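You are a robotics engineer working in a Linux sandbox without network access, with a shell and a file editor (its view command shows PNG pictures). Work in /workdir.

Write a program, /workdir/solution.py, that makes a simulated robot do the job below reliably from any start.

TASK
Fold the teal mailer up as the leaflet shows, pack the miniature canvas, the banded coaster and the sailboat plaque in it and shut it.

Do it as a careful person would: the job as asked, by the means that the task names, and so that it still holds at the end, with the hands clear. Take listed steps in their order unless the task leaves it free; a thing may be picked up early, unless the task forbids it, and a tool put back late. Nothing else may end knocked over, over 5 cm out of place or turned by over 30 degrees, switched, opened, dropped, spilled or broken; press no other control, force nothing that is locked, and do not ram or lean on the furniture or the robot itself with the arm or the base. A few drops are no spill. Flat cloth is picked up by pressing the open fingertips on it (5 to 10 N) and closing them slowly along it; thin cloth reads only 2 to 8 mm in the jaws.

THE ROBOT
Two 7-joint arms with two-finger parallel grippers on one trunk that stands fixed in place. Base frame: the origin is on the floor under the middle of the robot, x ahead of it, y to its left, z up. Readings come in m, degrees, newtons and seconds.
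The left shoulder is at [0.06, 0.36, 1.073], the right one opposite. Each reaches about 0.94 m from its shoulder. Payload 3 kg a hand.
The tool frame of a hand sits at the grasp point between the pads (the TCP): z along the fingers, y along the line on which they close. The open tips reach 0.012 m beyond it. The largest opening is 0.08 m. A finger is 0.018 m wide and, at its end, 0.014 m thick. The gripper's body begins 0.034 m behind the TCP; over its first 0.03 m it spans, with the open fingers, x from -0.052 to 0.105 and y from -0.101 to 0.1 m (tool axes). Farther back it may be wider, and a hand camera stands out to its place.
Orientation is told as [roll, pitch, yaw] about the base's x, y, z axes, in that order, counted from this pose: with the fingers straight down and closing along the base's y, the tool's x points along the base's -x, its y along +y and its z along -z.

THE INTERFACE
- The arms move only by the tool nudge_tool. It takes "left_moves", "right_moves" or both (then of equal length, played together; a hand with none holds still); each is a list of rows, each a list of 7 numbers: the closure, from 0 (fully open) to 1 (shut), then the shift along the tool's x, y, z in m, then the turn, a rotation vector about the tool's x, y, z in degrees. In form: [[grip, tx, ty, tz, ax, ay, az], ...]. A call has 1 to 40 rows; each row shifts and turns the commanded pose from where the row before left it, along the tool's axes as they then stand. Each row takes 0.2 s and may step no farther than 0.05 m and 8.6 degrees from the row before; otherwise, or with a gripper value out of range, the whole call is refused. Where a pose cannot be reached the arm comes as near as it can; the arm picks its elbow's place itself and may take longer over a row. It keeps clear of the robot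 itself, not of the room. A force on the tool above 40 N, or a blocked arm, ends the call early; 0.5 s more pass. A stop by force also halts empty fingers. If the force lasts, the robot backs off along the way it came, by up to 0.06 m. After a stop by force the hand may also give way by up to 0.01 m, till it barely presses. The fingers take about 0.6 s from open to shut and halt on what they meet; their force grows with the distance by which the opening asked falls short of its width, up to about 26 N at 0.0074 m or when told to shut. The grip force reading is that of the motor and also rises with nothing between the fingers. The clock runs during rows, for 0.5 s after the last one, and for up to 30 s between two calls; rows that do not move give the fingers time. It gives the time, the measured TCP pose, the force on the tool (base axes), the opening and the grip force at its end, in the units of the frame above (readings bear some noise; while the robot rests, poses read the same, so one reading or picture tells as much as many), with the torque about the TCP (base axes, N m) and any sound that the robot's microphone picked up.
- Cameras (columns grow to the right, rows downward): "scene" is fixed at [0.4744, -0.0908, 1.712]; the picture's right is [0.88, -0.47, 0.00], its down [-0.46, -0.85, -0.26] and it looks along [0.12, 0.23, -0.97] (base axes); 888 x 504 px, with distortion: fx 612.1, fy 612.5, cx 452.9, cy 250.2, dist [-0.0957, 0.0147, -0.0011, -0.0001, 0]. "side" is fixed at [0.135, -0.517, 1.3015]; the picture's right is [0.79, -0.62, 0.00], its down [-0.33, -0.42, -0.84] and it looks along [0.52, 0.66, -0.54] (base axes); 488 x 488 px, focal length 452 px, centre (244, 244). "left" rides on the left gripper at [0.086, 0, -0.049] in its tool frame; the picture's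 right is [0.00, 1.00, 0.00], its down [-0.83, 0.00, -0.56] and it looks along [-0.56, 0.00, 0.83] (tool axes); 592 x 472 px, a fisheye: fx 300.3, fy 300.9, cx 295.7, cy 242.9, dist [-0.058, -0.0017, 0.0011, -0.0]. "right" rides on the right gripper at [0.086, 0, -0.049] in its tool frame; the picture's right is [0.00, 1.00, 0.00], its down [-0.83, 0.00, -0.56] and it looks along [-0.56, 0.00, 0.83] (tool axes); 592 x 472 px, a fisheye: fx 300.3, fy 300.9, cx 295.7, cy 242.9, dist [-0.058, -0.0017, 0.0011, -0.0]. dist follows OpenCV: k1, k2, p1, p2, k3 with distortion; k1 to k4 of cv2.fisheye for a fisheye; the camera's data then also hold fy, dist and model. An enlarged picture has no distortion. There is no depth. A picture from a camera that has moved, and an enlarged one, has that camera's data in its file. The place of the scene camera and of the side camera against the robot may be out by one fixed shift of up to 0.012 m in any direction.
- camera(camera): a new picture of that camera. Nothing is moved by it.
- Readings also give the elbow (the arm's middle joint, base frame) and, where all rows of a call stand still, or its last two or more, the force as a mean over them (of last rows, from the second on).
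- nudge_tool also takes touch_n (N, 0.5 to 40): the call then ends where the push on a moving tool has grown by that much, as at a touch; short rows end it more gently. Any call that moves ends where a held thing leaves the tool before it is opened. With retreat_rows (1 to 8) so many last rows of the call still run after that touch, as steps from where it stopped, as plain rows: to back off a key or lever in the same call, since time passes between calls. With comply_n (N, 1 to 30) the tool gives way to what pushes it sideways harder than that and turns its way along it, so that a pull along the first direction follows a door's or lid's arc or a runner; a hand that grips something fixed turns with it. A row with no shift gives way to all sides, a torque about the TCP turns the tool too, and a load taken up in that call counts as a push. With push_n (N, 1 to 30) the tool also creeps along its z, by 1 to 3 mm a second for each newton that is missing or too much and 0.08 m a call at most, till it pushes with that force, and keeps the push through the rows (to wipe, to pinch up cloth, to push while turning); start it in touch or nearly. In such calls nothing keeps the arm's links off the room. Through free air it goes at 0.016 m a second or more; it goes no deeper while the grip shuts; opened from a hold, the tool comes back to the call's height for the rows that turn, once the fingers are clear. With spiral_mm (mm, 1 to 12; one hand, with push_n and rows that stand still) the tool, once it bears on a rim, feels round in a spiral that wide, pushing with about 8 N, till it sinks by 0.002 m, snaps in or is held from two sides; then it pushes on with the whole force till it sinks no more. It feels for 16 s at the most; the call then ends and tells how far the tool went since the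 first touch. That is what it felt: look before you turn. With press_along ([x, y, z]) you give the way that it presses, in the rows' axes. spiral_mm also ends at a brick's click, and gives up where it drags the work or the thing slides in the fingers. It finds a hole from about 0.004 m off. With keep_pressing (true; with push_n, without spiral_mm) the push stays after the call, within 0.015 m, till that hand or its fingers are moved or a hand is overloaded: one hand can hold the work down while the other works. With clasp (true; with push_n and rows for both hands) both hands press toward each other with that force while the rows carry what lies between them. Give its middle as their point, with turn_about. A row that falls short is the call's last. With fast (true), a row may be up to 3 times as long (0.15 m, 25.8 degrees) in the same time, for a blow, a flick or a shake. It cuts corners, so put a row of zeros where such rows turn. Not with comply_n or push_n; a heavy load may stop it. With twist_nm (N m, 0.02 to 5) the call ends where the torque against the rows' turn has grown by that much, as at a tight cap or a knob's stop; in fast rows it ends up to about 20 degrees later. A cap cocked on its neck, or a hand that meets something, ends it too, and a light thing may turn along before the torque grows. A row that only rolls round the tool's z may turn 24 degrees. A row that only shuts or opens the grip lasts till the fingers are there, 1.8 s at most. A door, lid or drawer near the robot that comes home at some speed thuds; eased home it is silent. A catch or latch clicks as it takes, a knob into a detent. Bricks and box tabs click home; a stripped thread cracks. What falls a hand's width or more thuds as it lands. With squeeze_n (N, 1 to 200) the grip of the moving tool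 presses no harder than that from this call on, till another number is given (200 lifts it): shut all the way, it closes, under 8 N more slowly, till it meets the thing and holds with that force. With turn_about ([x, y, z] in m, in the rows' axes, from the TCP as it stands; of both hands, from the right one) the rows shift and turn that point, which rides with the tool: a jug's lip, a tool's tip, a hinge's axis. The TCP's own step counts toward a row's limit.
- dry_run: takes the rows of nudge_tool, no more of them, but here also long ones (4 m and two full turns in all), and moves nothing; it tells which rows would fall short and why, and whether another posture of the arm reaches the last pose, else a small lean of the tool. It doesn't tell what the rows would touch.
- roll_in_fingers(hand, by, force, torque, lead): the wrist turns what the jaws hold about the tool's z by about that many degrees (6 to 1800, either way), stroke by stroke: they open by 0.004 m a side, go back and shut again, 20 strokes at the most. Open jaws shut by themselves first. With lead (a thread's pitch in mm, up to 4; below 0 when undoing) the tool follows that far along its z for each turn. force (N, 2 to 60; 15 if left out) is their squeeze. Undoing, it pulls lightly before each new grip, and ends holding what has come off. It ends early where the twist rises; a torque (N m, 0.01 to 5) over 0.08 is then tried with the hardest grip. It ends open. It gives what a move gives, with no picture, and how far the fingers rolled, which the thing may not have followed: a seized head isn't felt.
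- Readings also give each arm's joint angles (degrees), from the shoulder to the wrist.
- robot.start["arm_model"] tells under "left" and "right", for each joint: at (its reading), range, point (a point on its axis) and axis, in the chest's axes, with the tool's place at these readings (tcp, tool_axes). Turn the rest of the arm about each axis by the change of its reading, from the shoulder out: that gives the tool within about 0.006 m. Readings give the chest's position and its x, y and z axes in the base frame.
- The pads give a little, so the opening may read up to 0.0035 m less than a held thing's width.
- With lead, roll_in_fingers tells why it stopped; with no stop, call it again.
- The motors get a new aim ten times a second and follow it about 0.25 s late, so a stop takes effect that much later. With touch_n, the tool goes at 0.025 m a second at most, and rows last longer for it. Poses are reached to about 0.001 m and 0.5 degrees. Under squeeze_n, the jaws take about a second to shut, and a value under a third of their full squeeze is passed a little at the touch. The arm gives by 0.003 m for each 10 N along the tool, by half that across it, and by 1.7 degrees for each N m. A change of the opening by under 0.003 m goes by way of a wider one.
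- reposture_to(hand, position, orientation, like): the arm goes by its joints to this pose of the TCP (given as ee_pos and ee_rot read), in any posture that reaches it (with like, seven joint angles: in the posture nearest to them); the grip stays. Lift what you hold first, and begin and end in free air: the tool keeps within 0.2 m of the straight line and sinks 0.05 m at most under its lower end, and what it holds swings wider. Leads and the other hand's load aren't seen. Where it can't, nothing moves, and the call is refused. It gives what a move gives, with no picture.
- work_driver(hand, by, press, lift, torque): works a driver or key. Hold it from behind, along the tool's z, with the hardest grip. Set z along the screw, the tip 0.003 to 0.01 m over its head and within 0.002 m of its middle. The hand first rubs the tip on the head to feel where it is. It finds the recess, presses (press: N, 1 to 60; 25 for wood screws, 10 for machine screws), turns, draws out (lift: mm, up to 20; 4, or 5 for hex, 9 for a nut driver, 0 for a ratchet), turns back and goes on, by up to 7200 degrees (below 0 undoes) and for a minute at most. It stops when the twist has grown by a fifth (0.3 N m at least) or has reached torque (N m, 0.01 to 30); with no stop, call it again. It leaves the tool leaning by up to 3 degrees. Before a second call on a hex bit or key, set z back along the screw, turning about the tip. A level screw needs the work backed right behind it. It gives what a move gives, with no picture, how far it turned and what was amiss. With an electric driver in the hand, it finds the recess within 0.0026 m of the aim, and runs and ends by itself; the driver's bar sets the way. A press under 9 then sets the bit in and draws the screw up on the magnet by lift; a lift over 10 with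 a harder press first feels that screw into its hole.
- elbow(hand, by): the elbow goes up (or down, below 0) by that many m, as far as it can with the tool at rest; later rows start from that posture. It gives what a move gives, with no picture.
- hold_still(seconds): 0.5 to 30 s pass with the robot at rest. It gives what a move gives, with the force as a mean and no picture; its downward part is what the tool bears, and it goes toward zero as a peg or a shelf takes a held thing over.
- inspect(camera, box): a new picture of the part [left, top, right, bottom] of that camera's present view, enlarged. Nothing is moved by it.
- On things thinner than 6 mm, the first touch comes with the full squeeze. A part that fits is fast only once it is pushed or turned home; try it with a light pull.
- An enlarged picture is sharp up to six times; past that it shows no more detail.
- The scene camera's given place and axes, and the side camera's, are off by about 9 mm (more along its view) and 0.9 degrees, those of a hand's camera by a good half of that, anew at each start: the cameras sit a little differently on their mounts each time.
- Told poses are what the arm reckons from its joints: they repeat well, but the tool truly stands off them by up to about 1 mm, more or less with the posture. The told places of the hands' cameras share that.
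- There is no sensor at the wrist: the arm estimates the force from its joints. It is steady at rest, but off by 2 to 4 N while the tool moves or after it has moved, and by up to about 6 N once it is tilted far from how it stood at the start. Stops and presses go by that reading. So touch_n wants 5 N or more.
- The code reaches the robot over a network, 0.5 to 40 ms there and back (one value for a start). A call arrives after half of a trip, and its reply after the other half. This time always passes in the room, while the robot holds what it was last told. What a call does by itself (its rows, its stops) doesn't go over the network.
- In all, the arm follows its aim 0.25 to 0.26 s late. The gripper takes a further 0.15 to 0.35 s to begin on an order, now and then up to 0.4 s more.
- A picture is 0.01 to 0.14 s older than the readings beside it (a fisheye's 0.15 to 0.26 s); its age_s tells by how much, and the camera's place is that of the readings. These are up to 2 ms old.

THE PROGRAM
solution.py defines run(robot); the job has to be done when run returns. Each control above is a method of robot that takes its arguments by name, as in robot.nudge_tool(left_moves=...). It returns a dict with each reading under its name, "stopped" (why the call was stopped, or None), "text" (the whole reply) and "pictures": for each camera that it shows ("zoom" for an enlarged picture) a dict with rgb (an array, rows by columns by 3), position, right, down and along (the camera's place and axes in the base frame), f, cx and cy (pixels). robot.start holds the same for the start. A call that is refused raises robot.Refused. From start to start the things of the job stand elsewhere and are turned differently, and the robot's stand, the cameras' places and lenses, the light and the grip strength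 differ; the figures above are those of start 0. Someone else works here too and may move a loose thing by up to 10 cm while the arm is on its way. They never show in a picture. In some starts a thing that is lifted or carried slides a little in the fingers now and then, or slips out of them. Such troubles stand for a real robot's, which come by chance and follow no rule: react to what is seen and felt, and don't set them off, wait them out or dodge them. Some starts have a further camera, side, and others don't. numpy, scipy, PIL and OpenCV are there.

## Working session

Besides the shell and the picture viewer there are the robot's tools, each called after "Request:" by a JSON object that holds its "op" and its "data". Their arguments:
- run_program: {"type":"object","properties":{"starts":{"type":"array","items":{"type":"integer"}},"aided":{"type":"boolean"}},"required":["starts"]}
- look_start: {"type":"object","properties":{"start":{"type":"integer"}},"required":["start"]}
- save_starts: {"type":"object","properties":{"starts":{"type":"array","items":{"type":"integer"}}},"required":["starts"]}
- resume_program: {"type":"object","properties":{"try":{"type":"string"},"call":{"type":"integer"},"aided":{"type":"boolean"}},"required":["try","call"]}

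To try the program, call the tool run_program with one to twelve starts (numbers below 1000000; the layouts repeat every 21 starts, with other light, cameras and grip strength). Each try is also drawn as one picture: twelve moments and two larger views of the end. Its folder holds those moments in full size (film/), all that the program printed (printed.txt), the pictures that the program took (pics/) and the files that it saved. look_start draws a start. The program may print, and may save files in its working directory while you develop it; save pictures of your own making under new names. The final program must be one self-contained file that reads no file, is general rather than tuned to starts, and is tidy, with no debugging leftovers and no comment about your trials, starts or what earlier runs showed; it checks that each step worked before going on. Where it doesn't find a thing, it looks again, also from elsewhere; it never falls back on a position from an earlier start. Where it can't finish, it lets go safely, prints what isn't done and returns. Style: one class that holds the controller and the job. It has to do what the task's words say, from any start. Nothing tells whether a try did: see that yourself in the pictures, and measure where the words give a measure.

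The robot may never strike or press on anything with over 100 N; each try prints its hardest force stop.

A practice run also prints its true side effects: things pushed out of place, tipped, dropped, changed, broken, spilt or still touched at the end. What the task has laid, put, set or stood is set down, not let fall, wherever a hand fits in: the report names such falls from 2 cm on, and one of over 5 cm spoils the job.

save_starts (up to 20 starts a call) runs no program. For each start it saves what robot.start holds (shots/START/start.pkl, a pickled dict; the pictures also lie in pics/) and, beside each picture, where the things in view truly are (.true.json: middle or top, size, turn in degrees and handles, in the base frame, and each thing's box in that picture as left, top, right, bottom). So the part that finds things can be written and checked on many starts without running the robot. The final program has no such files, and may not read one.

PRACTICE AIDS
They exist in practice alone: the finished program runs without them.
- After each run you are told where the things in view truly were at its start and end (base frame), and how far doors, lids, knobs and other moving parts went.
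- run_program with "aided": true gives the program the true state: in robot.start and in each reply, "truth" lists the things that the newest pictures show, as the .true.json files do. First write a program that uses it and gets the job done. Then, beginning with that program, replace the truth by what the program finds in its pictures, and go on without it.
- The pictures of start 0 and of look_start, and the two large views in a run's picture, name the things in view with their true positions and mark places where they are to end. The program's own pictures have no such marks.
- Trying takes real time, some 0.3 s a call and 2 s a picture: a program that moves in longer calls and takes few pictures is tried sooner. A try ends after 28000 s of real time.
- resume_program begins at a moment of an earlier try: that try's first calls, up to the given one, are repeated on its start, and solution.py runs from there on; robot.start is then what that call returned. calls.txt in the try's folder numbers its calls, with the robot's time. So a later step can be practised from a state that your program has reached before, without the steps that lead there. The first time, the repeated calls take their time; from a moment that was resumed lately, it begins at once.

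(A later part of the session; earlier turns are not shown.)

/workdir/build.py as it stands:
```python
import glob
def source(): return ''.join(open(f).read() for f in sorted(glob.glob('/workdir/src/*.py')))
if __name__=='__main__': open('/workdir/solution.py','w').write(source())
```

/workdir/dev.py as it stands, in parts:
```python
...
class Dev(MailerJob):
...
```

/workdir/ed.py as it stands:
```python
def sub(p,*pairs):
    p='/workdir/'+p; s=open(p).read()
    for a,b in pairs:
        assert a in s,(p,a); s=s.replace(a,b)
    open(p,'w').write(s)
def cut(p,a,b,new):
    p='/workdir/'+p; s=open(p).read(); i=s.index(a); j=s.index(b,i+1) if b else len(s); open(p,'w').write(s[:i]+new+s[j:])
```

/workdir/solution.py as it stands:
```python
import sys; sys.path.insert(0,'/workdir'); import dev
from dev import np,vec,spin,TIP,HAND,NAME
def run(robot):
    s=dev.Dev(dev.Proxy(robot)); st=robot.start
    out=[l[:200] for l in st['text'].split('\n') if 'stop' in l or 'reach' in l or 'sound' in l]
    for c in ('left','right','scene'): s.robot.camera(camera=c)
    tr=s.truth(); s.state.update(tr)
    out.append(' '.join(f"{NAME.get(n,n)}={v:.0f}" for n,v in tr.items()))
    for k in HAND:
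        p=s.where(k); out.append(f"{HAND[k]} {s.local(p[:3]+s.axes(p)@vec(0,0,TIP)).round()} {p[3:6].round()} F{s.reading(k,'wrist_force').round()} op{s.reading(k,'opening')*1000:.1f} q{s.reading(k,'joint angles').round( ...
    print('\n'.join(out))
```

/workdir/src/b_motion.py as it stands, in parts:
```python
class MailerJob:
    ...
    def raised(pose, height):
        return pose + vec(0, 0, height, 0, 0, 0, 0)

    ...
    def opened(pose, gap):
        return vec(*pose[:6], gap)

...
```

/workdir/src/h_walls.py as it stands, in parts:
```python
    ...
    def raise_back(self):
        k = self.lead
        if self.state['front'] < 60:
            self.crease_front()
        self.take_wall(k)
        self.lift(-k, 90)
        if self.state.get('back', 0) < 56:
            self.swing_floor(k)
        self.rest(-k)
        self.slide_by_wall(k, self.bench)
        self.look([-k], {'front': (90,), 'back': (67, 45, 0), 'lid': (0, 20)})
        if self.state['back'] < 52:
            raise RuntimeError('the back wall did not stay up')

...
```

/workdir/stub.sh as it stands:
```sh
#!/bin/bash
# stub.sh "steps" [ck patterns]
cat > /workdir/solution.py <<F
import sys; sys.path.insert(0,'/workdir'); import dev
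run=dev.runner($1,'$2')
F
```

```bash
cd /workdir; ./stub.sh "dev.ALL[2:5]" "127_start108"; cat >> solution.py <<'E'
old=dev.Dev.move; done=[]
def move(s,ways,*a,**kw):
    k=list(ways)[0]
    if not done and len(ways[k])==14 and dev.np.ndim(ways[k])==2:
        done.append(1); w=ways[k]
        old(s,{k:w[:9]},*a,**kw); old(s,{k:[s.opened(w[8],30),s.opened(s.raised(w[9],20),30),s.opened(s.raised(w[9],20),30)]},*a,**kw)
        return old(s,{k:w[10:]},*a,**kw)
    return old(s,ways,*a,**kw)
dev.Dev.move=move
E
```

```text
(no output)
```

Request:
{"op": "resume_program", "data": {"try": "127_start108", "call": 118, "aided": true}}

```text
start 108: the program ran to its end; ended at 437 s after 136 calls; force stops 0; side effects: none; picture: runs/132_start108/film.png
truly, at the start (base frame, m): teal mailer middle [0.465, 0.126, 0.741], turned 26.0 degrees; miniature canvas middle [0.7, -0.064, 0.748], turned 99.0 degrees; teal mailer inside top [0.464, 0.13, 0.743], turned 26.0 degrees; banded coaster middle [0.594, -0.056, 0.748], turned 111.0 degrees; sailboat plaque middle [0.509, -0.135, 0.749], turned -11.0 degrees; teal mailer right back ear middle [0.532, 0.252, 0.741], turned to 0.0 degrees (shut 90.0, open 0.0); teal mailer right lid wing middle [0.483, 0.324, 0.741], turned to 0.0 degrees (shut 90.0, open 0.0); teal mailer right outer wall middle [0.575, 0.18, 0.741], turned to -0.0 degrees (shut 90.0, open 0.0); teal mailer right wall top middle [0.605, 0.194, 0.741], turned to 0.0 degrees (shut 90.0, open 0.0); teal mailer back wall middle [0.428, 0.203, 0.741], turned to -0.0 degrees (shut 90.0, open 0.0); teal mailer right inner wall middle [0.633, 0.208, 0.741], turned to 0.0 degrees (shut 90.0, open 0.0); teal mailer lid middle [0.391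, 0.278, 0.741], turned to -0.0 degrees (shut 90.0, open 0.0); teal mailer tuck flap middle [0.356, 0.35, 0.741], turned to -0.0 degrees (shut 90.0, open 0.0); teal mailer right front ear middle [0.606, 0.101, 0.741], turned to -0.0 degrees (shut 90.0, open 0.0); holed disc middle [0.585, 0.509, 0.75], turned -90.0 degrees; top knob middle [0.42, 0.514, 0.76], turned -90.0 degrees
truly, at the end (base frame, m): teal mailer middle [0.562, 0.173, 0.742], turned -91.0 degrees; miniature canvas middle [0.7, -0.064, 0.748], turned 99.0 degrees; teal mailer inside top [0.566, 0.173, 0.743], turned -91.0 degrees; banded coaster middle [0.609, -0.091, 0.748], turned 111.0 degrees; sailboat plaque middle [0.509, -0.135, 0.749], turned -11.0 degrees; teal mailer left front ear middle [0.525, 0.27, 0.773], turned to 76.0 degrees (shut 90.0, open 0.0); teal mailer right front ear middle [0.523, 0.078, 0.773], turned to 76.0 degrees (shut 90.0, open 0.0); teal mailer right lid wing middle [0.679, 0.069, 0.837], turned to 0.3 degrees (shut 90.0, open 0.0); teal mailer left lid wing middle [0.681, 0.275, 0.837], turned to 0.6 degrees (shut 90.0, open 0.0); teal mailer right inner wall middle [0.56, -0.013, 0.741], turned to 0.3 degrees (shut 90.0, open 0.0); teal mailer right back ear middle [0.614, 0.076, 0.778], turned to 72.7 degrees (shut 90.0, open 0.0); teal mailer left inner wall middle [0.564, 0.36, 0.742], turned to 0.4 degrees (shut 90.0, open 0.0); teal mailer left back ear middle [0.616, 0.269, 0.778], turned to 75.4 degrees (shut 90.0, open 0.0); teal mailer right wall top middle [0.56, 0.019, 0.742], turned to -0.4 degrees (shut 90.0, open 0.0); teal mailer left wall top middle [0.563, 0.328, 0.742], turned to 0.0 degrees (shut 90.0, open 0.0); teal mailer left outer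 wall middle [0.563, 0.296, 0.742], turned to 0.0 degrees (shut 90.0, open 0.0)
truly, parts that move: teal mailer right back ear turns from 90 (shut) to 0 (open) degrees: 0 at the start, 0 to 129.4 on the way, 72.7 at the end; teal mailer right lid wing turns from 90 (shut) to 0 (open) degrees: 0 at the start, 0 to 0.3 on the way, 0.3 at the end; teal mailer right outer wall turns from 90 (shut) to 0 (open) degrees: -0 at the start, -0 to 0.5 on the way, 0 at the end; teal mailer right wall top turns from 90 (shut) to 0 (open) degrees: 0 at the start, -0.5 to 0.5 on the way, -0.4 at the end; teal mailer back wall turns from 90 (shut) to 0 (open) degrees: -0 at the start, -0 to 91.8 on the way, 54.4 at the end; teal mailer right inner wall turns from 90 (shut) to 0 (open) degrees: 0 at the start, -0.1 to 0.6 on the way, 0.3 at the end; teal mailer lid turns from 90 (shut) to 0 (open) degrees: -0 at the start, -0 to 16 on the way, 4.7 at the end; teal mailer tuck flap turns from 90 (shut) to 0 (open) degrees: -0 at the start, -0 to 1.4 on the way, 1.4 at the end
resumed 127_start108/ck_raise_front.pkl 0.1
Trying again: the front wall slipped from the fingers.
OK 437
```

```bash
cd /workdir; cut -c1-170 runs/132_start108/log.txt | sed 's/ q\[[^]]*\]//g' | head -90
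```

```text
[205 #119]   pinch<take_wall |R [-64 -66 35] F[-2 1 1] op49.9
[206 #120]   pinch<take_wall |R [-65 -67 35] F[-2 0 1] op2.9
[207 #121]   take_wall<raise_back |R [-57 -67 36] F[-4 0 0] op2.9
[208 #122]   lift<raise_back |L [89 55 6] F[1 0 3] op79.7
[209 #123]   lift<raise_back |L [90 55 95] F[ 1 -1 -1] op79.9
[210 #124]   slide_by_wall<swing_floor |R [-56 -67 36] F[2 0 2] op2.9
[214 #125]   swing_floor<raise_back |L [189 84 57] F[-1 0 2] op0.0
[215 #126]   press<swing_floor |L [188 83 12] F[0 0 3] op0.0
[218 #127]   press<swing_floor |L [189 83 6] F[-2 -2 2] op0.0 stopped in row 10 (left hand): F changed by as much as was a
[219 #128]   stay<press |L [189 83 4] F[-5 -3 15] op0.0
[224 #129]   swing_floor<raise_back |R [ 58 -68 152] F[-5 -3 3] op3.1
[225 #130]   swing_floor<raise_back |R [ 79 -66 166] F[-2 -1 0] op30.2
[227 #131]   swing_floor<raise_back |R [150 -67 109] F[-1 1 2] op0.0
[233 #133]   lift<swing_floor |R [151 -67 117] F[-1 0 1] op0.0
[234 #134]   lift<swing_floor |R [151 -67 167] F[-2 0 0] op0.0
[238 #135]   swing_floor<raise_back |L [ 84 83 195] F[ 0 -1 0] op0.0
[238 #135] EXC Traceback (most recent call last):
  File "/workdir/dev.py", line 77, in f
    try: return step()
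                ~~~~^^
  File "/workdir/all.py", line 1071, in raise_back
  File "/workdir/all.py", line 1052, in swing_floor
RuntimeError: the front wall slipped from the fingers

[240 #136]   stay<withdraw |L [ 84 83 196] F[-1 -2 0] op19.9
[241 #137]   lift<withdraw |L [ 84 82 203] F[-1 -2 0] op19.9
[242 #138]   lift<withdraw |L [ 84 82 206] F[-1 -2 -1] op19.9
[244 #139]   stay<withdraw |R [151 -68 167] F[-1 0 0] op19.9
[244 #140]   lift<withdraw |R [151 -67 175] F[-1 -1 -1] op19.9
[245 #141]   lift<withdraw |R [150 -67 178] F[-2 0 -2] op19.9
[249 #142]   rest<withdraw |L [189 331 279] F[ 0 -2 0] op79.9
[252 #143]   rest<withdraw |R [ 190 -590 281] F[-1 1 0] op79.9
[256 #144]   look<attempt |L [ 23 179 220] F[1 0 1] op79.9 |R [ -30 -180 218] F[-2 -1 1] op79.9
[258 #149] FIT attempt True x=425(-18) y=124 yaw=2 F=101(+50) B=0 lid=2
[263 #150]   pinch<take_wall |R [-49 -68 35] F[-1 0 1] op49.9
[264 #151]   pinch<take_wall |R [-50 -67 36] F[-1 1 0] op2.9
[265 #152]   take_wall<raise_back |R [-56 -67 35] F[0 0 1] op2.9
[266 #153]   lift<raise_back |L [ 24 185 227] F[-1 -1 -1] op79.9
[267 #154]   lift<raise_back |L [ 24 185 310] F[-1 -1 -1] op79.9
[268 #155]   slide_by_wall<swing_floor |R [-56 -67 36] F[ 0 -1 -1] op2.6
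[272 #156]   swing_floor<raise_back |L [189 83 58] F[-1 0 3] op0.0
[273 #157]   press<swing_floor |L [188 84 12] F[-1 -2 2] op0.0
[276 #158]   press<swing_floor |L [188 84 5] F[-2 -1 3] op0.0 stopped in row 10 (left hand): F changed by as much as was a
[277 #159]   stay<press |L [188 84 3] F[-6 -1 16] op0.0
[284 #160]   swing_floor<raise_back |R [150 -68 108] F[-5 -3 2] op2.6
[292 #162]   swing_floor<raise_back |R [ 59 -66 150] F[-1 1 -2] op2.9
[295 #163]   swing_floor<raise_back |L [191 291 192] F[ 0 -1 -1] op0.0
[299 #164]   swing_floor<raise_back |R [-60 -69 73] F[-1 1 2] op2.9
[301 #165]   swing_floor<raise_back |R [-58 -67 35] F[-2 0 2] op2.9
[305 #166]   rest<raise_back |L [189 331 281] F[ 0 -2 -1] op79.9
[309 #167]   slide_by_wall<raise_back |R [-57 -67 35] F[-2 -1 1] op2.9
[311 #168]   look<raise_back |L [-29 180 189] F[-1 -1 0] op79.9
[312 #171] FIT raise_back True x=561 y=173 yaw=0 F=85(+5) B=53(-6) lid=3
[312 #171] CHECKPOINT raise_back 171 {'x': 560, 'y': 174, 'yaw': 0, 'F': 80, 'B': 60, 'Lt': 0, 'Li': 0, 'Ro': 0, 'Rt': 0, 'Ri': 0, 'eLF': 0, 'eRF': 1, 'eRB': 0, 'wR': 0}
[314 #172]   hold_down<crease_front |L [ -1 169 66] F[-1 -1 1] op79.9
[316 #173]   press<hold_down |L [ -1 168 11] F[ 0 -6 5] op79.9
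[318 #174]   press<hold_down |L [ 1 169 5] F[-1 -1 4] op79.9 stopped in row 9 (left hand): F changed by as much as was as
[320 #175]   stay<press |L [ 1 169 4] F[-7 -4 21] op79.9
[322 #176]   crease_front<f |R [-69 -66 34] F[-2 0 0] op50.4
[324 #177]   crease_front<f |R [-74 22 42] F[-2 0 -1] op50.2
[326 #178]   crease_front<f |R [ 0 22 44] F[-8 -1 8] op50.4
[332 #179]   stay<crease_front |R [ 3 22 41] F[-7 -2 7] op50.4
[334 #180]   crease_front<f |R [-52 21 111] F[-2 0 0] op50.2
[334 #181]   lift<crease_front |L [ 1 169 4] F[ 0 -2 1] op79.9
[335 #182]   lift<crease_front |L [ 2 170 83] F[ 0 -1 -1] op79.9
[338 #183]   look<crease_front |R [ -31 -181 189] F[-1 1 0] op79.9 |L [-30 180 191] F[-1 -2 0] op79.9
[340 #188] FIT crease_front True x=561 y=173 yaw=-0 F=81 B=59 lid=5
[340 #188] CHECKPOINT crease_front 188 {'x': 561, 'y': 173, 'yaw': 0, 'Lo': 0, 'Lt': 0, 'Li': 0, 'Ro': 0, 'Rt': 0, 'Ri': 0, 'eLF': -1, 'eRF': -1, 'eRB': 0, 'wL': 1, 'wR':
[342 #189]   hold_down<fold_ears |L [ 0 169 66] F[-1 -2 0] op79.9
[343 #190]   press<hold_down |L [ 0 170 10] F[-1 -2 2] op79.9
[346 #191]   press<hold_down |L [ 0 169 4] F[-1 -1 0] op79.9 stopped in row 9 (left hand): F changed by as much as was as
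[347 #192]   stay<press |L [ 0 169 4] F[-6 -3 17] op79.9
[348 #193]   look<fold_ears |R [ -30 -180 190] F[ 0 -1 0] op79.9
[349 #196] FIT fold_ears True x=560 y=173 yaw=-0
[351 #197]   push_back_ear<fold_ear |R [ 57 -119 21] F[-1 -2 0] op60.0
[354 #198]   push_back_ear<fold_ear |R [ 35 -42 52] F[-2 0 -1] op60.0
[360 #200]   push_back_ear<fold_ear |R [ 12 -116 101] F[-2 2 -2] op60.0
[362 #201]   look<fold_ear |R [ -30 -180 190] F[-1 1 0] op79.9
[363 #204] FIT fold_ear True x=561 y=174 yaw=-0 B=56 eRB=72
[365 #205]   pinch<twist_front_ear |R [ -61 -121 33] F[-1 1 1] op40.1
[367 #206]   pinch<twist_front_ear |R [ -61 -122 32] F[-2 1 1] op2.6
[372 #207]   twist_front_ear<fold_ear |R [-39 -67 36] F[ 2 4 -1] op2.9
[378 #209]   twist_front_ear<fold_ear |R [-30 -94 37] F[-1 4 0] op2.6
[379 #210]   twist_front_ear<fold_ear |R [-39 -95 103] F[-1 0 -1] op29.8
[382 #211]   look<fold_ear |R [ 30 -180 191] F[-2 1 0] op79.9
[383 #214] FIT fold_ear True x=561 y=173 yaw=-0 eRF=81
[385 #215]   lift<fold_ears |L [ -1 169 5] F[-1 -1 -1] op79.9
[386 #216]   lift<fold_ears |L [ -1 169 84] F[-1 -2 -2] op79.9
[387 #217]   look<fold_ears |L [-30 180 190] F[ 0 -2 -1] op79.9 |R [ -31 -180 190] F[-1 0 -1] op79.9
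[388 #221] FIT fold_ears True x=561 y=173 yaw=-0 eRF=81(+5)
```

```bash
cd /workdir; grep -h "FIT raise_back" runs/1[0-3]*/log.txt | grep -o "B=[0-9]*[(+0-9)-]*" | tr '\n' ' '; python3 - <<'E'
from ed import sub
sub('src/h_walls.py',("self.state.get('back', 0) < 56","self.state.get('back', 0) < 52"))
E
python3 - <<'E'
import re,glob
for f in sorted(glob.glob('/workdir/src/*.py')):
    t=open(f).read()
    if not f.endswith(('a_head.py','z_run.py')):
        t=re.sub(r'\n\n\n+','\n\n',t).rstrip('\n')+'\n'; open(f,'w').write(t)
    for i,l in enumerate(t.split('\n')):
        if len(l)>130: print(f,i+1,l)
E
python3 build.py; python3 -c "import solution"; cp solution.py sol_v2.py
```

```text
B=66 B=66 B=65 B=66 B=66 B=66 B=66 B=66 B=66 B=66 B=67 B=65 B=66 B=66 B=66 B=66 B=66 B=70 B=65 B=66 B=65 B=66 B=66 B=66 B=66 B=65 B=67 B=66 B=65 B=66 B=67 B=65 B=65 B=64(-2) B=66 B=67 B=65 B=67 B=66 B=65 B=65 B=66 B=65 B=66 B=66 B=66 B=67 B=67 B=67 B=53(-6) /workdir/src/k_lid.py 68         self.move({1: [sweep(*step) for step in ((10, 44, 14), (35, 45, 14), (55, 45, 14), (75, 46, 14), (90, 35, 0), (100, 38, 0))]}, 60)
```

Request:
{"op": "run_program", "data": {"starts": [112,113,114,115,116,117,118,119,120,123,129]}}

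```text
start 112: the program ran to its end; ended at 692 s after 507 calls; force stops 0; side effects: none; picture: runs/133_start112/film.png
truly, at the start (base frame, m): teal mailer middle [0.395, 0.149, 0.741], turned -118.0 degrees; miniature canvas middle [0.493, -0.161, 0.748], turned -142.0 degrees; teal mailer inside top [0.398, 0.147, 0.743], turned -118.0 degrees; banded coaster middle [0.552, -0.061, 0.748], turned 154.0 degrees; sailboat plaque middle [0.366, -0.127, 0.749], turned -178.0 degrees; teal mailer left inner wall middle [0.481, 0.315, 0.741], turned to 0.0 degrees (shut 90.0, open 0.0); teal mailer left back ear middle [0.522, 0.212, 0.741], turned to 0.0 degrees (shut 90.0, open 0.0); teal mailer left wall top middle [0.466, 0.286, 0.741], turned to 0.0 degrees (shut 90.0, open 0.0); teal mailer left lid wing middle [0.594, 0.162, 0.741], turned to 0.0 degrees (shut 90.0, open 0.0); teal mailer left outer wall middle [0.451, 0.258, 0.741], turned to -0.0 degrees (shut 90.0, open 0.0); holed disc middle [0.535, 0.459, 0.75], turned -90.0 degrees; mailer leaflet middle [0.842, 0.134, 0.873], turned -91.0 degrees; teal mailer left front ear middle [0.373, 0.29, 0.741], turned to -0.0 degrees (shut 90.0, open 0.0); teal mailer back wall middle [0.471, 0.11, 0.741], turned to -0.0 degrees (shut 90.0, open 0.0); teal mailer lid middle [0.545, 0.071, 0.741], turned to -0.0 degrees (shut 90.0, open 0.0); top knob middle [0.37, 0.464, 0.76], turned -90.0 degrees
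truly, at the end (base frame, m): teal mailer middle [0.37, 0.15, 0.742], turned -105.0 degrees; miniature canvas middle [0.493, -0.161, 0.748], turned -142.0 degrees; teal mailer inside top [0.374, 0.149, 0.743], turned -105.0 degrees; banded coaster middle [0.6, -0.15, 0.748], turned 154.0 degrees; sailboat plaque middle [0.366, -0.127, 0.749], turned -178.0 degrees; holed disc middle [0.535, 0.459, 0.75], turned -90.0 degrees; brush carousel leaflet middle [0.799, 0.612, 0.873], turned -90.0 degrees; cast iron foot middle [0.515, 0.612, 0.819], turned -90.0 degrees; spacer tube middle [0.37, 0.538, 0.787], turned -90.0 degrees; top knob middle [0.37, 0.464, 0.76], turned -90.0 degrees; teal mailer left inner wall middle [0.418, 0.33, 0.742], turned to -0.0 degrees (shut 90.0, open 0.0); teal mailer left wall top middle [0.41, 0.299, 0.742], turned to 0.5 degrees (shut 90.0, open 0.0); teal mailer left back ear middle [0.481, 0.239, 0.742], turned to 0.0 degrees (shut 90.0, open 0.0); ball ring middle [0.37, 0.612, 0.76], turned -90.0 degrees; teal mailer left lid wing middle [0.561, 0.206, 0.742], turned to 0.0 degrees (shut 90.0, open 0.0); peg board middle [0.37, 0.612, 0.753], turned -90.0 degrees
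truly, parts that move: teal mailer left inner wall turns from 90 (shut) to 0 (open) degrees: 0 at the start, 0 to 0 on the way, -0 at the end; teal mailer left back ear turns from 90 (shut) to 0 (open) degrees: 0 at the start, 0 to 0.1 on the way, 0 at the end; teal mailer left wall top turns from 90 (shut) to 0 (open) degrees: 0 at the start, 0 to 0.5 on the way, 0.5 at the end; teal mailer left lid wing turns from 90 (shut) to 0 (open) degrees: 0 at the start, 0 to 0 on the way, 0 at the end; teal mailer left outer wall turns from 90 (shut) to 0 (open) degrees: -0 at the start, -0 to -0 on the way, -0 at the end; teal mailer left front ear turns from 90 (shut) to 0 (open) degrees: -0 at the start, -0 to -0 on the way, 0 at the end; teal mailer back wall turns from 90 (shut) to 0 (open) degrees: -0 at the start, -0 to -0 on the way, 0 at the end; teal mailer lid turns from 90 (shut) to 0 (open) degrees: -0 at the start, -0 to -0 on the way, -0 at the end
Trying again: the blank could not be slid to the edge.
Trying again: the blank could not be slid to the edge.
Stopped: the blank could not be slid to the edge. Not done: slide the blank to the edge, raise the front wall, raise the back wall, set the front crease, fold the ears, fold the right side, fold the left side, pack the things, place the tray, shut the lid.

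start 113: the program ran to its end; ended at 648 s after 445 calls; force stops 0; side effects: none; picture: runs/133_start113/film.png
truly, at the start (base frame, m): teal mailer middle [0.504, 0.18, 0.741], turned -89.0 degrees; miniature canvas middle [0.714, -0.089, 0.748], turned -118.0 degrees; teal mailer inside top [0.508, 0.181, 0.743], turned -89.0 degrees; banded coaster middle [0.514, -0.156, 0.748], turned 57.0 degrees; sailboat plaque middle [0.439, -0.141, 0.749], turned -77.0 degrees; teal mailer left lid wing middle [0.672, 0.286, 0.741], turned to 0.0 degrees (shut 90.0, open 0.0); teal mailer lid middle [0.673, 0.183, 0.741], turned to -0.0 degrees (shut 90.0, open 0.0); teal mailer left back ear middle [0.586, 0.297, 0.741], turned to 0.0 degrees (shut 90.0, open 0.0); teal mailer back wall middle [0.589, 0.182, 0.741], turned to -0.0 degrees (shut 90.0, open 0.0); teal mailer tuck flap middle [0.753, 0.184, 0.741], turned to -0.0 degrees (shut 90.0, open 0.0); teal mailer left outer wall middle [0.502, 0.303, 0.741], turned to -0.0 degrees (shut 90.0, open 0.0); teal mailer right lid wing middle [0.676, 0.08, 0.741], turned to 0.0 degrees (shut 90.0, open 0.0); teal mailer left wall top middle [0.501, 0.335, 0.741], turned to 0.0 degrees (shut 90.0, open 0.0); teal mailer right back ear middle [0.59, 0.067, 0.741], turned to 0.0 degrees (shut 90.0, open 0.0); teal mailer left inner wall middle [0.501, 0.367, 0.741], turned to 0.0 degrees (shut 90.0, open 0.0); holed disc middle [0.635, 0.459, 0.75], turned -90.0 degrees
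truly, at the end (base frame, m): teal mailer middle [0.494, 0.08, 0.741], turned -92.0 degrees; miniature canvas middle [0.495, 0.116, 0.751], turned 179.0 degrees; teal mailer inside top [0.498, 0.08, 0.743], turned -92.0 degrees; banded coaster middle [0.516, 0.036, 0.751], turned 59.0 degrees; sailboat plaque middle [0.464, 0.047, 0.752], turned -93.0 degrees; holed disc middle [0.635, 0.459, 0.75], turned -90.0 degrees; spacer tube middle [0.47, 0.538, 0.787], turned -90.0 degrees; top knob middle [0.47, 0.464, 0.76], turned -90.0 degrees; cast iron foot middle [0.615, 0.612, 0.819], turned -90.0 degrees; ball ring middle [0.47, 0.612, 0.76], turned -90.0 degrees; peg board middle [0.47, 0.612, 0.753], turned -90.0 degrees; bearing washer middle [0.47, 0.686, 0.759], turned -90.0 degrees; brush carousel leaflet middle [0.898, 0.612, 0.873], turned -90.0 degrees; teal mailer left wall top middle [0.498, 0.17, 0.8], turned to 82.4 degrees (shut 90.0, open 0.0); teal mailer left back ear middle [0.529, 0.169, 0.769], turned to 89.5 degrees (shut 90.0, open 0.0); teal mailer left outer wall middle [0.498, 0.173, 0.771], turned to 89.6 degrees (shut 90.0, open 0.0)
truly, parts that move: teal mailer left lid wing turns from 90 (shut) to 0 (open) degrees: 0 at the start, -0.3 to 172 on the way, 94.1 at the end; teal mailer lid turns from 90 (shut) to 0 (open) degrees: -0 at the start, -0 to 91.1 on the way, 91.1 at the end; teal mailer left back ear turns from 90 (shut) to 0 (open) degrees: 0 at the start, -0.2 to 132.7 on the way, 89.5 at the end; teal mailer back wall turns from 90 (shut) to 0 (open) degrees: -0 at the start, -0 to 91.4 on the way, 91.3 at the end; teal mailer tuck flap turns from 90 (shut) to 0 (open) degrees: -0 at the start, -0 to 115.7 on the way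, 88.5 at the end; teal mailer left outer wall turns from 90 (shut) to 0 (open) degrees: -0 at the start, -2 to 90.4 on the way, 89.6 at the end; teal mailer right lid wing turns from 90 (shut) to 0 (open) degrees: 0 at the start, -6 to 172 on the way, 103.2 at the end; teal mailer left wall top turns from 90 (shut) to 0 (open) degrees: 0 at the start, -0.6 to 93.8 on the way, 82.4 at the end
The mailer is folded, packed and shut.

start 114: the program ran to its end; ended at 652 s after 447 calls; force stops 0; side effects: none; picture: runs/133_start114/film.png
truly, at the start (base frame, m): teal mailer middle [0.386, 0.144, 0.741], turned -97.0 degrees; miniature canvas middle [0.359, -0.134, 0.748], turned 41.0 degrees; teal mailer inside top [0.39, 0.144, 0.743], turned -97.0 degrees; banded coaster middle [0.556, -0.099, 0.748], turned 23.0 degrees; sailboat plaque middle [0.489, -0.12, 0.749], turned 89.0 degrees; teal mailer left back ear middle [0.484, 0.248, 0.741], turned to 0.0 degrees (shut 90.0, open 0.0); teal mailer left lid wing middle [0.568, 0.225, 0.741], turned to 0.0 degrees (shut 90.0, open 0.0); teal mailer right inner wall middle [0.362, -0.041, 0.741], turned to 0.0 degrees (shut 90.0, open 0.0); teal mailer left outer wall middle [0.402, 0.266, 0.741], turned to -0.0 degrees (shut 90.0, open 0.0); teal mailer left wall top middle [0.406, 0.298, 0.741], turned to 0.0 degrees (shut 90.0, open 0.0); teal mailer back wall middle [0.471, 0.134, 0.741], turned to -0.0 degrees (shut 90.0, open 0.0); teal mailer left inner wall middle [0.41, 0.33, 0.741], turned to 0.0 degrees (shut 90.0, open 0.0); teal mailer right wall top middle [0.366, -0.009, 0.741], turned to 0.0 degrees (shut 90.0, open 0.0); teal mailer right back ear middle [0.455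, 0.02, 0.741], turned to 0.0 degrees (shut 90.0, open 0.0); teal mailer lid middle [0.554, 0.123, 0.741], turned to -0.0 degrees (shut 90.0, open 0.0); teal mailer right lid wing middle [0.542, 0.02, 0.741], turned to 0.0 degrees (shut 90.0, open 0.0)
truly, at the end (base frame, m): teal mailer middle [0.496, 0.078, 0.741], turned -92.0 degrees; miniature canvas middle [0.498, 0.118, 0.751], turned -2.0 degrees; teal mailer inside top [0.5, 0.078, 0.743], turned -92.0 degrees; banded coaster middle [0.517, 0.038, 0.751], turned 25.0 degrees; sailboat plaque middle [0.465, 0.045, 0.752], turned 88.0 degrees; holed disc middle [0.535, 0.459, 0.75], turned -90.0 degrees; brush carousel leaflet middle [0.799, 0.612, 0.873], turned -90.0 degrees; cast iron foot middle [0.515, 0.612, 0.819], turned -90.0 degrees; spacer tube middle [0.37, 0.538, 0.787], turned -90.0 degrees; top knob middle [0.37, 0.464, 0.76], turned -90.0 degrees; teal mailer left wall top middle [0.499, 0.168, 0.8], turned to 88.1 degrees (shut 90.0, open 0.0); ball ring middle [0.37, 0.612, 0.76], turned -90.0 degrees; teal mailer left back ear middle [0.53, 0.167, 0.769], turned to 89.5 degrees (shut 90.0, open 0.0); peg board middle [0.37, 0.612, 0.753], turned -90.0 degrees; teal mailer left outer wall middle [0.499, 0.172, 0.771], turned to 89.5 degrees (shut 90.0, open 0.0); teal mailer left inner wall middle [0.499, 0.164, 0.771], turned to 91.2 degrees (shut 90.0, open 0.0)
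truly, parts that move: teal mailer left back ear turns from 90 (shut) to 0 (open) degrees: 0 at the start, -0.1 to 131.7 on the way, 89.5 at the end; teal mailer left lid wing turns from 90 (shut) to 0 (open) degrees: 0 at the start, -0.2 to 172 on the way, 92.8 at the end; teal mailer right inner wall turns from 90 (shut) to 0 (open) degrees: 0 at the start, 0 to 123.4 on the way, 99.4 at the end; teal mailer left outer wall turns from 90 (shut) to 0 (open) degrees: -0 at the start, -1.9 to 90.4 on the way, 89.5 at the end; teal mailer left wall top turns from 90 (shut) to 0 (open) degrees: 0 at the start, -0.6 to 90.4 on the way, 88.1 at the end; teal mailer back wall turns from 90 (shut) to 0 (open) degrees: -0 at the start, -0 to 91.1 on the way, 90.7 at the end; teal mailer left inner wall turns from 90 (shut) to 0 (open) degrees: 0 at the start, -0.2 to 110.2 on the way, 91.2 at the end; teal mailer right wall top turns from 90 (shut) to 0 (open) degrees: 0 at the start, -0.4 to 80.5 on the way, 79.8 at the end
The mailer is folded, packed and shut.

start 115: the program ran to its end; ended at 663 s after 448 calls; force stops 0; side effects: none; picture: runs/133_start115/film.png
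truly, at the start (base frame, m): teal mailer middle [0.48, 0.098, 0.741], turned -39.0 degrees; miniature canvas middle [0.532, -0.133, 0.748], turned -103.0 degrees; teal mailer inside top [0.483, 0.101, 0.743], turned -39.0 degrees; banded coaster middle [0.314, 0.001, 0.748], turned -166.0 degrees; sailboat plaque middle [0.402, -0.101, 0.749], turned -28.0 degrees; teal mailer lid middle [0.588, 0.229, 0.741], turned to -0.0 degrees (shut 90.0, open 0.0); teal mailer left lid wing middle [0.508, 0.295, 0.741], turned to 0.0 degrees (shut 90.0, open 0.0); teal mailer back wall middle [0.534, 0.164, 0.741], turned to -0.0 degrees (shut 90.0, open 0.0); teal mailer left back ear middle [0.445, 0.236, 0.741], turned to 0.0 degrees (shut 90.0, open 0.0); teal mailer tuck flap middle [0.638, 0.291, 0.741], turned to -0.0 degrees (shut 90.0, open 0.0); teal mailer right lid wing middle [0.668, 0.164, 0.741], turned to 0.0 degrees (shut 90.0, open 0.0); teal mailer right back ear middle [0.622, 0.09, 0.741], turned to 0.0 degrees (shut 90.0, open 0.0); teal mailer left outer wall middle [0.385, 0.176, 0.741], turned to -0.0 degrees (shut 90.0, open 0.0); teal mailer left wall top middle [0.36, 0.197, 0.741], turned to 0.0 degrees (shut 90.0, open 0.0); teal mailer right front ear middle [0.515, -0.04, 0.741], turned to -0.0 degrees (shut 90.0, open 0.0); teal mailer left inner wall middle [0.336, 0.217, 0.741], turned to 0.0 degrees (shut 90.0, open 0.0)
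truly, at the end (base frame, m): teal mailer middle [0.495, 0.069, 0.741], turned -93.0 degrees; miniature canvas middle [0.499, 0.106, 0.751], turned 179.0 degrees; teal mailer inside top [0.499, 0.069, 0.743], turned -93.0 degrees; banded coaster middle [0.517, 0.027, 0.751], turned -176.0 degrees; sailboat plaque middle [0.47, 0.035, 0.752], turned -93.0 degrees; holed disc middle [0.535, 0.459, 0.75], turned -90.0 degrees; brush carousel leaflet middle [0.798, 0.612, 0.873], turned -90.0 degrees; cast iron foot middle [0.515, 0.612, 0.819], turned -90.0 degrees; spacer tube middle [0.37, 0.538, 0.787], turned -90.0 degrees; top knob middle [0.37, 0.464, 0.76], turned -90.0 degrees; ball ring middle [0.37, 0.612, 0.76], turned -90.0 degrees; teal mailer left wall top middle [0.499, 0.159, 0.8], turned to 87.6 degrees (shut 90.0, open 0.0); peg board middle [0.37, 0.612, 0.753], turned -90.0 degrees; teal mailer left back ear middle [0.531, 0.157, 0.769], turned to 89.5 degrees (shut 90.0, open 0.0); teal mailer left outer wall middle [0.5, 0.162, 0.771], turned to 89.5 degrees (shut 90.0, open 0.0); teal mailer left inner wall middle [0.499, 0.155, 0.771], turned to 91.7 degrees (shut 90.0, open 0.0)
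truly, parts that move: teal mailer lid turns from 90 (shut) to 0 (open) degrees: -0 at the start, -0 to 92.4 on the way, 92.4 at the end; teal mailer left lid wing turns from 90 (shut) to 0 (open) degrees: 0 at the start, -0.1 to 172 on the way, 92.4 at the end; teal mailer back wall turns from 90 (shut) to 0 (open) degrees: -0 at the start, -0 to 91.4 on the way, 90.1 at the end; teal mailer left back ear turns from 90 (shut) to 0 (open) degrees: 0 at the start, -0.1 to 132.3 on the way, 89.5 at the end; teal mailer tuck flap turns from 90 (shut) to 0 (open) degrees: -0 at the start, -0 to 113.2 on the way, 87 at the end; teal mailer right lid wing turns from 90 (shut) to 0 (open) degrees: 0 at the start, -5.9 to 172 on the way, 103.2 at the end; teal mailer right back ear turns from 90 (shut) to 0 (open) degrees: 0 at the start, 0 to 131.3 on the way, 89.5 at the end; teal mailer left outer wall turns from 90 (shut) to 0 (open) degrees: -0 at the start, -2 to 90.4 on the way, 89.5 at the end
The mailer is folded, packed and shut.

start 116: the program ran to its end; ended at 687 s after 482 calls; force stops 0; side effects: none; picture: runs/133_start116/film.png
truly, at the start (base frame, m): teal mailer middle [0.391, 0.138, 0.741], turned -91.0 degrees; miniature canvas middle [0.67, -0.128, 0.748], turned -156.0 degrees; teal mailer inside top [0.395, 0.138, 0.743], turned -91.0 degrees; banded coaster middle [0.64, -0.042, 0.748], turned 84.0 degrees; sailboat plaque middle [0.455, -0.146, 0.749], turned 91.0 degrees; teal mailer left lid wing middle [0.564, 0.238, 0.741], turned to 0.0 degrees (shut 90.0, open 0.0); teal mailer left back ear middle [0.478, 0.251, 0.741], turned to 0.0 degrees (shut 90.0, open 0.0); holed disc middle [0.535, 0.459, 0.75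], turned -90.0 degrees; teal mailer lid middle [0.56, 0.134, 0.741], turned to -0.0 degrees (shut 90.0, open 0.0); teal mailer tuck flap middle [0.64, 0.132, 0.741], turned to -0.0 degrees (shut 90.0, open 0.0); teal mailer left inner wall middle [0.395, 0.325, 0.741], turned to 0.0 degrees (shut 90.0, open 0.0); teal mailer left wall top middle [0.394, 0.293, 0.741], turned to 0.0 degrees (shut 90.0, open 0.0); teal mailer back wall middle [0.476, 0.136, 0.741], turned to -0.0 degrees (shut 90.0, open 0.0); teal mailer left outer wall middle [0.394, 0.261, 0.741], turned to -0.0 degrees (shut 90.0, open 0.0); teal mailer right lid wing middle [0.559, 0.031, 0.741], turned to 0.0 degrees (shut 90.0, open 0.0); top knob middle [0.37, 0.464, 0.76], turned -90.0 degrees
truly, at the end (base frame, m): teal mailer middle [0.493, 0.074, 0.741], turned -91.0 degrees; miniature canvas middle [0.495, 0.111, 0.751], turned 179.0 degrees; teal mailer inside top [0.497, 0.074, 0.743], turned -91.0 degrees; banded coaster middle [0.514, 0.032, 0.751], turned 77.0 degrees; sailboat plaque middle [0.462, 0.042, 0.752], turned 87.0 degrees; holed disc middle [0.535, 0.459, 0.75], turned -90.0 degrees; brush carousel leaflet middle [0.798, 0.612, 0.873], turned -90.0 degrees; cast iron foot middle [0.515, 0.612, 0.819], turned -90.0 degrees; spacer tube middle [0.37, 0.538, 0.787], turned -90.0 degrees; top knob middle [0.37, 0.464, 0.76], turned -90.0 degrees; ball ring middle [0.37, 0.612, 0.76], turned -90.0 degrees; teal mailer left wall top middle [0.495, 0.164, 0.8], turned to 86.3 degrees (shut 90.0, open 0.0); peg board middle [0.37, 0.612, 0.753], turned -90.0 degrees; teal mailer left back ear middle [0.526, 0.163, 0.769], turned to 89.5 degrees (shut 90.0, open 0.0); teal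 mailer left outer wall middle [0.495, 0.167, 0.771], turned to 89.5 degrees (shut 90.0, open 0.0); teal mailer left inner wall middle [0.495, 0.16, 0.771], turned to 93.0 degrees (shut 90.0, open 0.0)
truly, parts that move: teal mailer left lid wing turns from 90 (shut) to 0 (open) degrees: 0 at the start, -0.2 to 172 on the way, 92.8 at the end; teal mailer left back ear turns from 90 (shut) to 0 (open) degrees: 0 at the start, -0.2 to 133.5 on the way, 89.5 at the end; teal mailer lid turns from 90 (shut) to 0 (open) degrees: -0 at the start, -0 to 92.1 on the way, 92.1 at the end; teal mailer tuck flap turns from 90 (shut) to 0 (open) degrees: -0 at the start, -0 to 114.5 on the way, 87.3 at the end; teal mailer left inner wall turns from 90 (shut) to 0 (open) degrees: 0 at the start, -0.7 to 105.3 on the way, 93 at the end; teal mailer left wall top turns from 90 (shut) to 0 (open) degrees: 0 at the start, -0.6 to 92.2 on the way, 86.3 at the end; teal mailer back wall turns from 90 (shut) to 0 (open) degrees: -0 at the start, -0 to 91.4 on the way, 90.3 at the end; teal mailer left outer wall turns from 90 (shut) to 0 (open) degrees: -0 at the start, -2 to 90.4 on the way, 89.5 at the end
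The mailer is folded, packed and shut.

start 117: the program ran to its end; ended at 666 s after 442 calls; force stops 0; side effects: none; picture: runs/133_start117/film.png
truly, at the start (base frame, m): teal mailer middle [0.454, 0.157, 0.741], turned -129.0 degrees; miniature canvas middle [0.619, -0.118, 0.748], turned -8.0 degrees; teal mailer inside top [0.457, 0.155, 0.743], turned -129.0 degrees; banded coaster middle [0.41, -0.089, 0.748], turned 73.0 degrees; sailboat plaque middle [0.701, -0.103, 0.749], turned 106.0 degrees; teal mailer right lid wing middle [0.521, -0.03, 0.741], turned to 0.0 degrees (shut 90.0, open 0.0); teal mailer tuck flap middle [0.648, 0.0, 0.741], turned to -0.0 degrees (shut 90.0, open 0.0); teal mailer left back ear middle [0.591, 0.193, 0.741], turned to 0.0 degrees (shut 90.0, open 0.0); teal mailer lid middle [0.585, 0.05, 0.741], turned to -0.0 degrees (shut 90.0, open 0.0); teal mailer left outer wall middle [0.531, 0.252, 0.741], turned to -0.0 degrees (shut 90.0, open 0.0); teal mailer left wall top middle [0.551, 0.277, 0.741], turned to 0.0 degrees (shut 90.0, open 0.0); teal mailer left inner wall middle [0.571, 0.302, 0.741], turned to 0.0 degrees (shut 90.0, open 0.0); teal mailer right back ear middle [0.447, 0.015, 0.741], turned to 0.0 degrees (shut 90.0, open 0.0); teal mailer back wall middle [0.52, 0.103, 0.741], turned to -0.0 degrees (shut 90.0, open 0.0); teal mailer left lid wing middle [0.651, 0.13, 0.741], turned to 0.0 degrees (shut 90.0, open 0.0); teal mailer left front ear middle [0.461, 0.299, 0.741], turned to -0.0 degrees (shut 90.0, open 0.0)
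truly, at the end (base frame, m): teal mailer middle [0.495, 0.081, 0.741], turned -92.0 degrees; miniature canvas middle [0.498, 0.117, 0.751], turned -1.0 degrees; teal mailer inside top [0.499, 0.08, 0.743], turned -92.0 degrees; banded coaster middle [0.516, 0.04, 0.751], turned 72.0 degrees; sailboat plaque middle [0.467, 0.047, 0.752], turned 88.0 degrees; holed disc middle [0.585, 0.509, 0.75], turned -90.0 degrees; spacer tube middle [0.42, 0.588, 0.787], turned -90.0 degrees; top knob middle [0.42, 0.514, 0.76], turned -90.0 degrees; cast iron foot middle [0.565, 0.662, 0.819], turned -90.0 degrees; brush carousel leaflet middle [0.849, 0.662, 0.873], turned -90.0 degrees; teal mailer left wall top middle [0.498, 0.171, 0.8], turned to 88.8 degrees (shut 90.0, open 0.0); peg board middle [0.42, 0.662, 0.753], turned -90.0 degrees; teal mailer left back ear middle [0.529, 0.17, 0.769], turned to 89.5 degrees (shut 90.0, open 0.0); teal mailer left outer wall middle [0.498, 0.174, 0.771], turned to 89.5 degrees (shut 90.0, open 0.0); teal mailer left inner wall middle [0.498, 0.167, 0.771], turned to 90.5 degrees (shut 90.0, open 0.0); teal mailer left lid wing middle [0.498, 0.161, 0.776], turned to 93.5 degrees (shut 90.0, open 0.0)
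truly, parts that move: teal mailer right lid wing turns from 90 (shut) to 0 (open) degrees: 0 at the start, -6 to 172 on the way, 103.2 at the end; teal mailer tuck flap turns from 90 (shut) to 0 (open) degrees: -0 at the start, -0 to 114.3 on the way, 88.3 at the end; teal mailer left back ear turns from 90 (shut) to 0 (open) degrees: 0 at the start, -0.2 to 131.2 on the way, 89.5 at the end; teal mailer lid turns from 90 (shut) to 0 (open) degrees: -0 at the start, -0 to 91.3 on the way, 91.2 at the end; teal mailer left outer wall turns from 90 (shut) to 0 (open) degrees: -0 at the start, -2 to 90.4 on the way, 89.5 at the end; teal mailer left wall top turns from 90 (shut) to 0 (open) degrees: 0 at the start, -0.6 to 98 on the way, 88.8 at the end; teal mailer left inner wall turns from 90 (shut) to 0 (open) degrees: 0 at the start, -0.6 to 110.4 on the way, 90.5 at the end; teal mailer right back ear turns from 90 (shut) to 0 (open) degrees: 0 at the start, 0 to 132 on the way, 89.5 at the end
The mailer is folded, packed and shut.

start 118: the program ran to its end; ended at 672 s after 454 calls; force stops 0; side effects: none; picture: runs/133_start118/film.png
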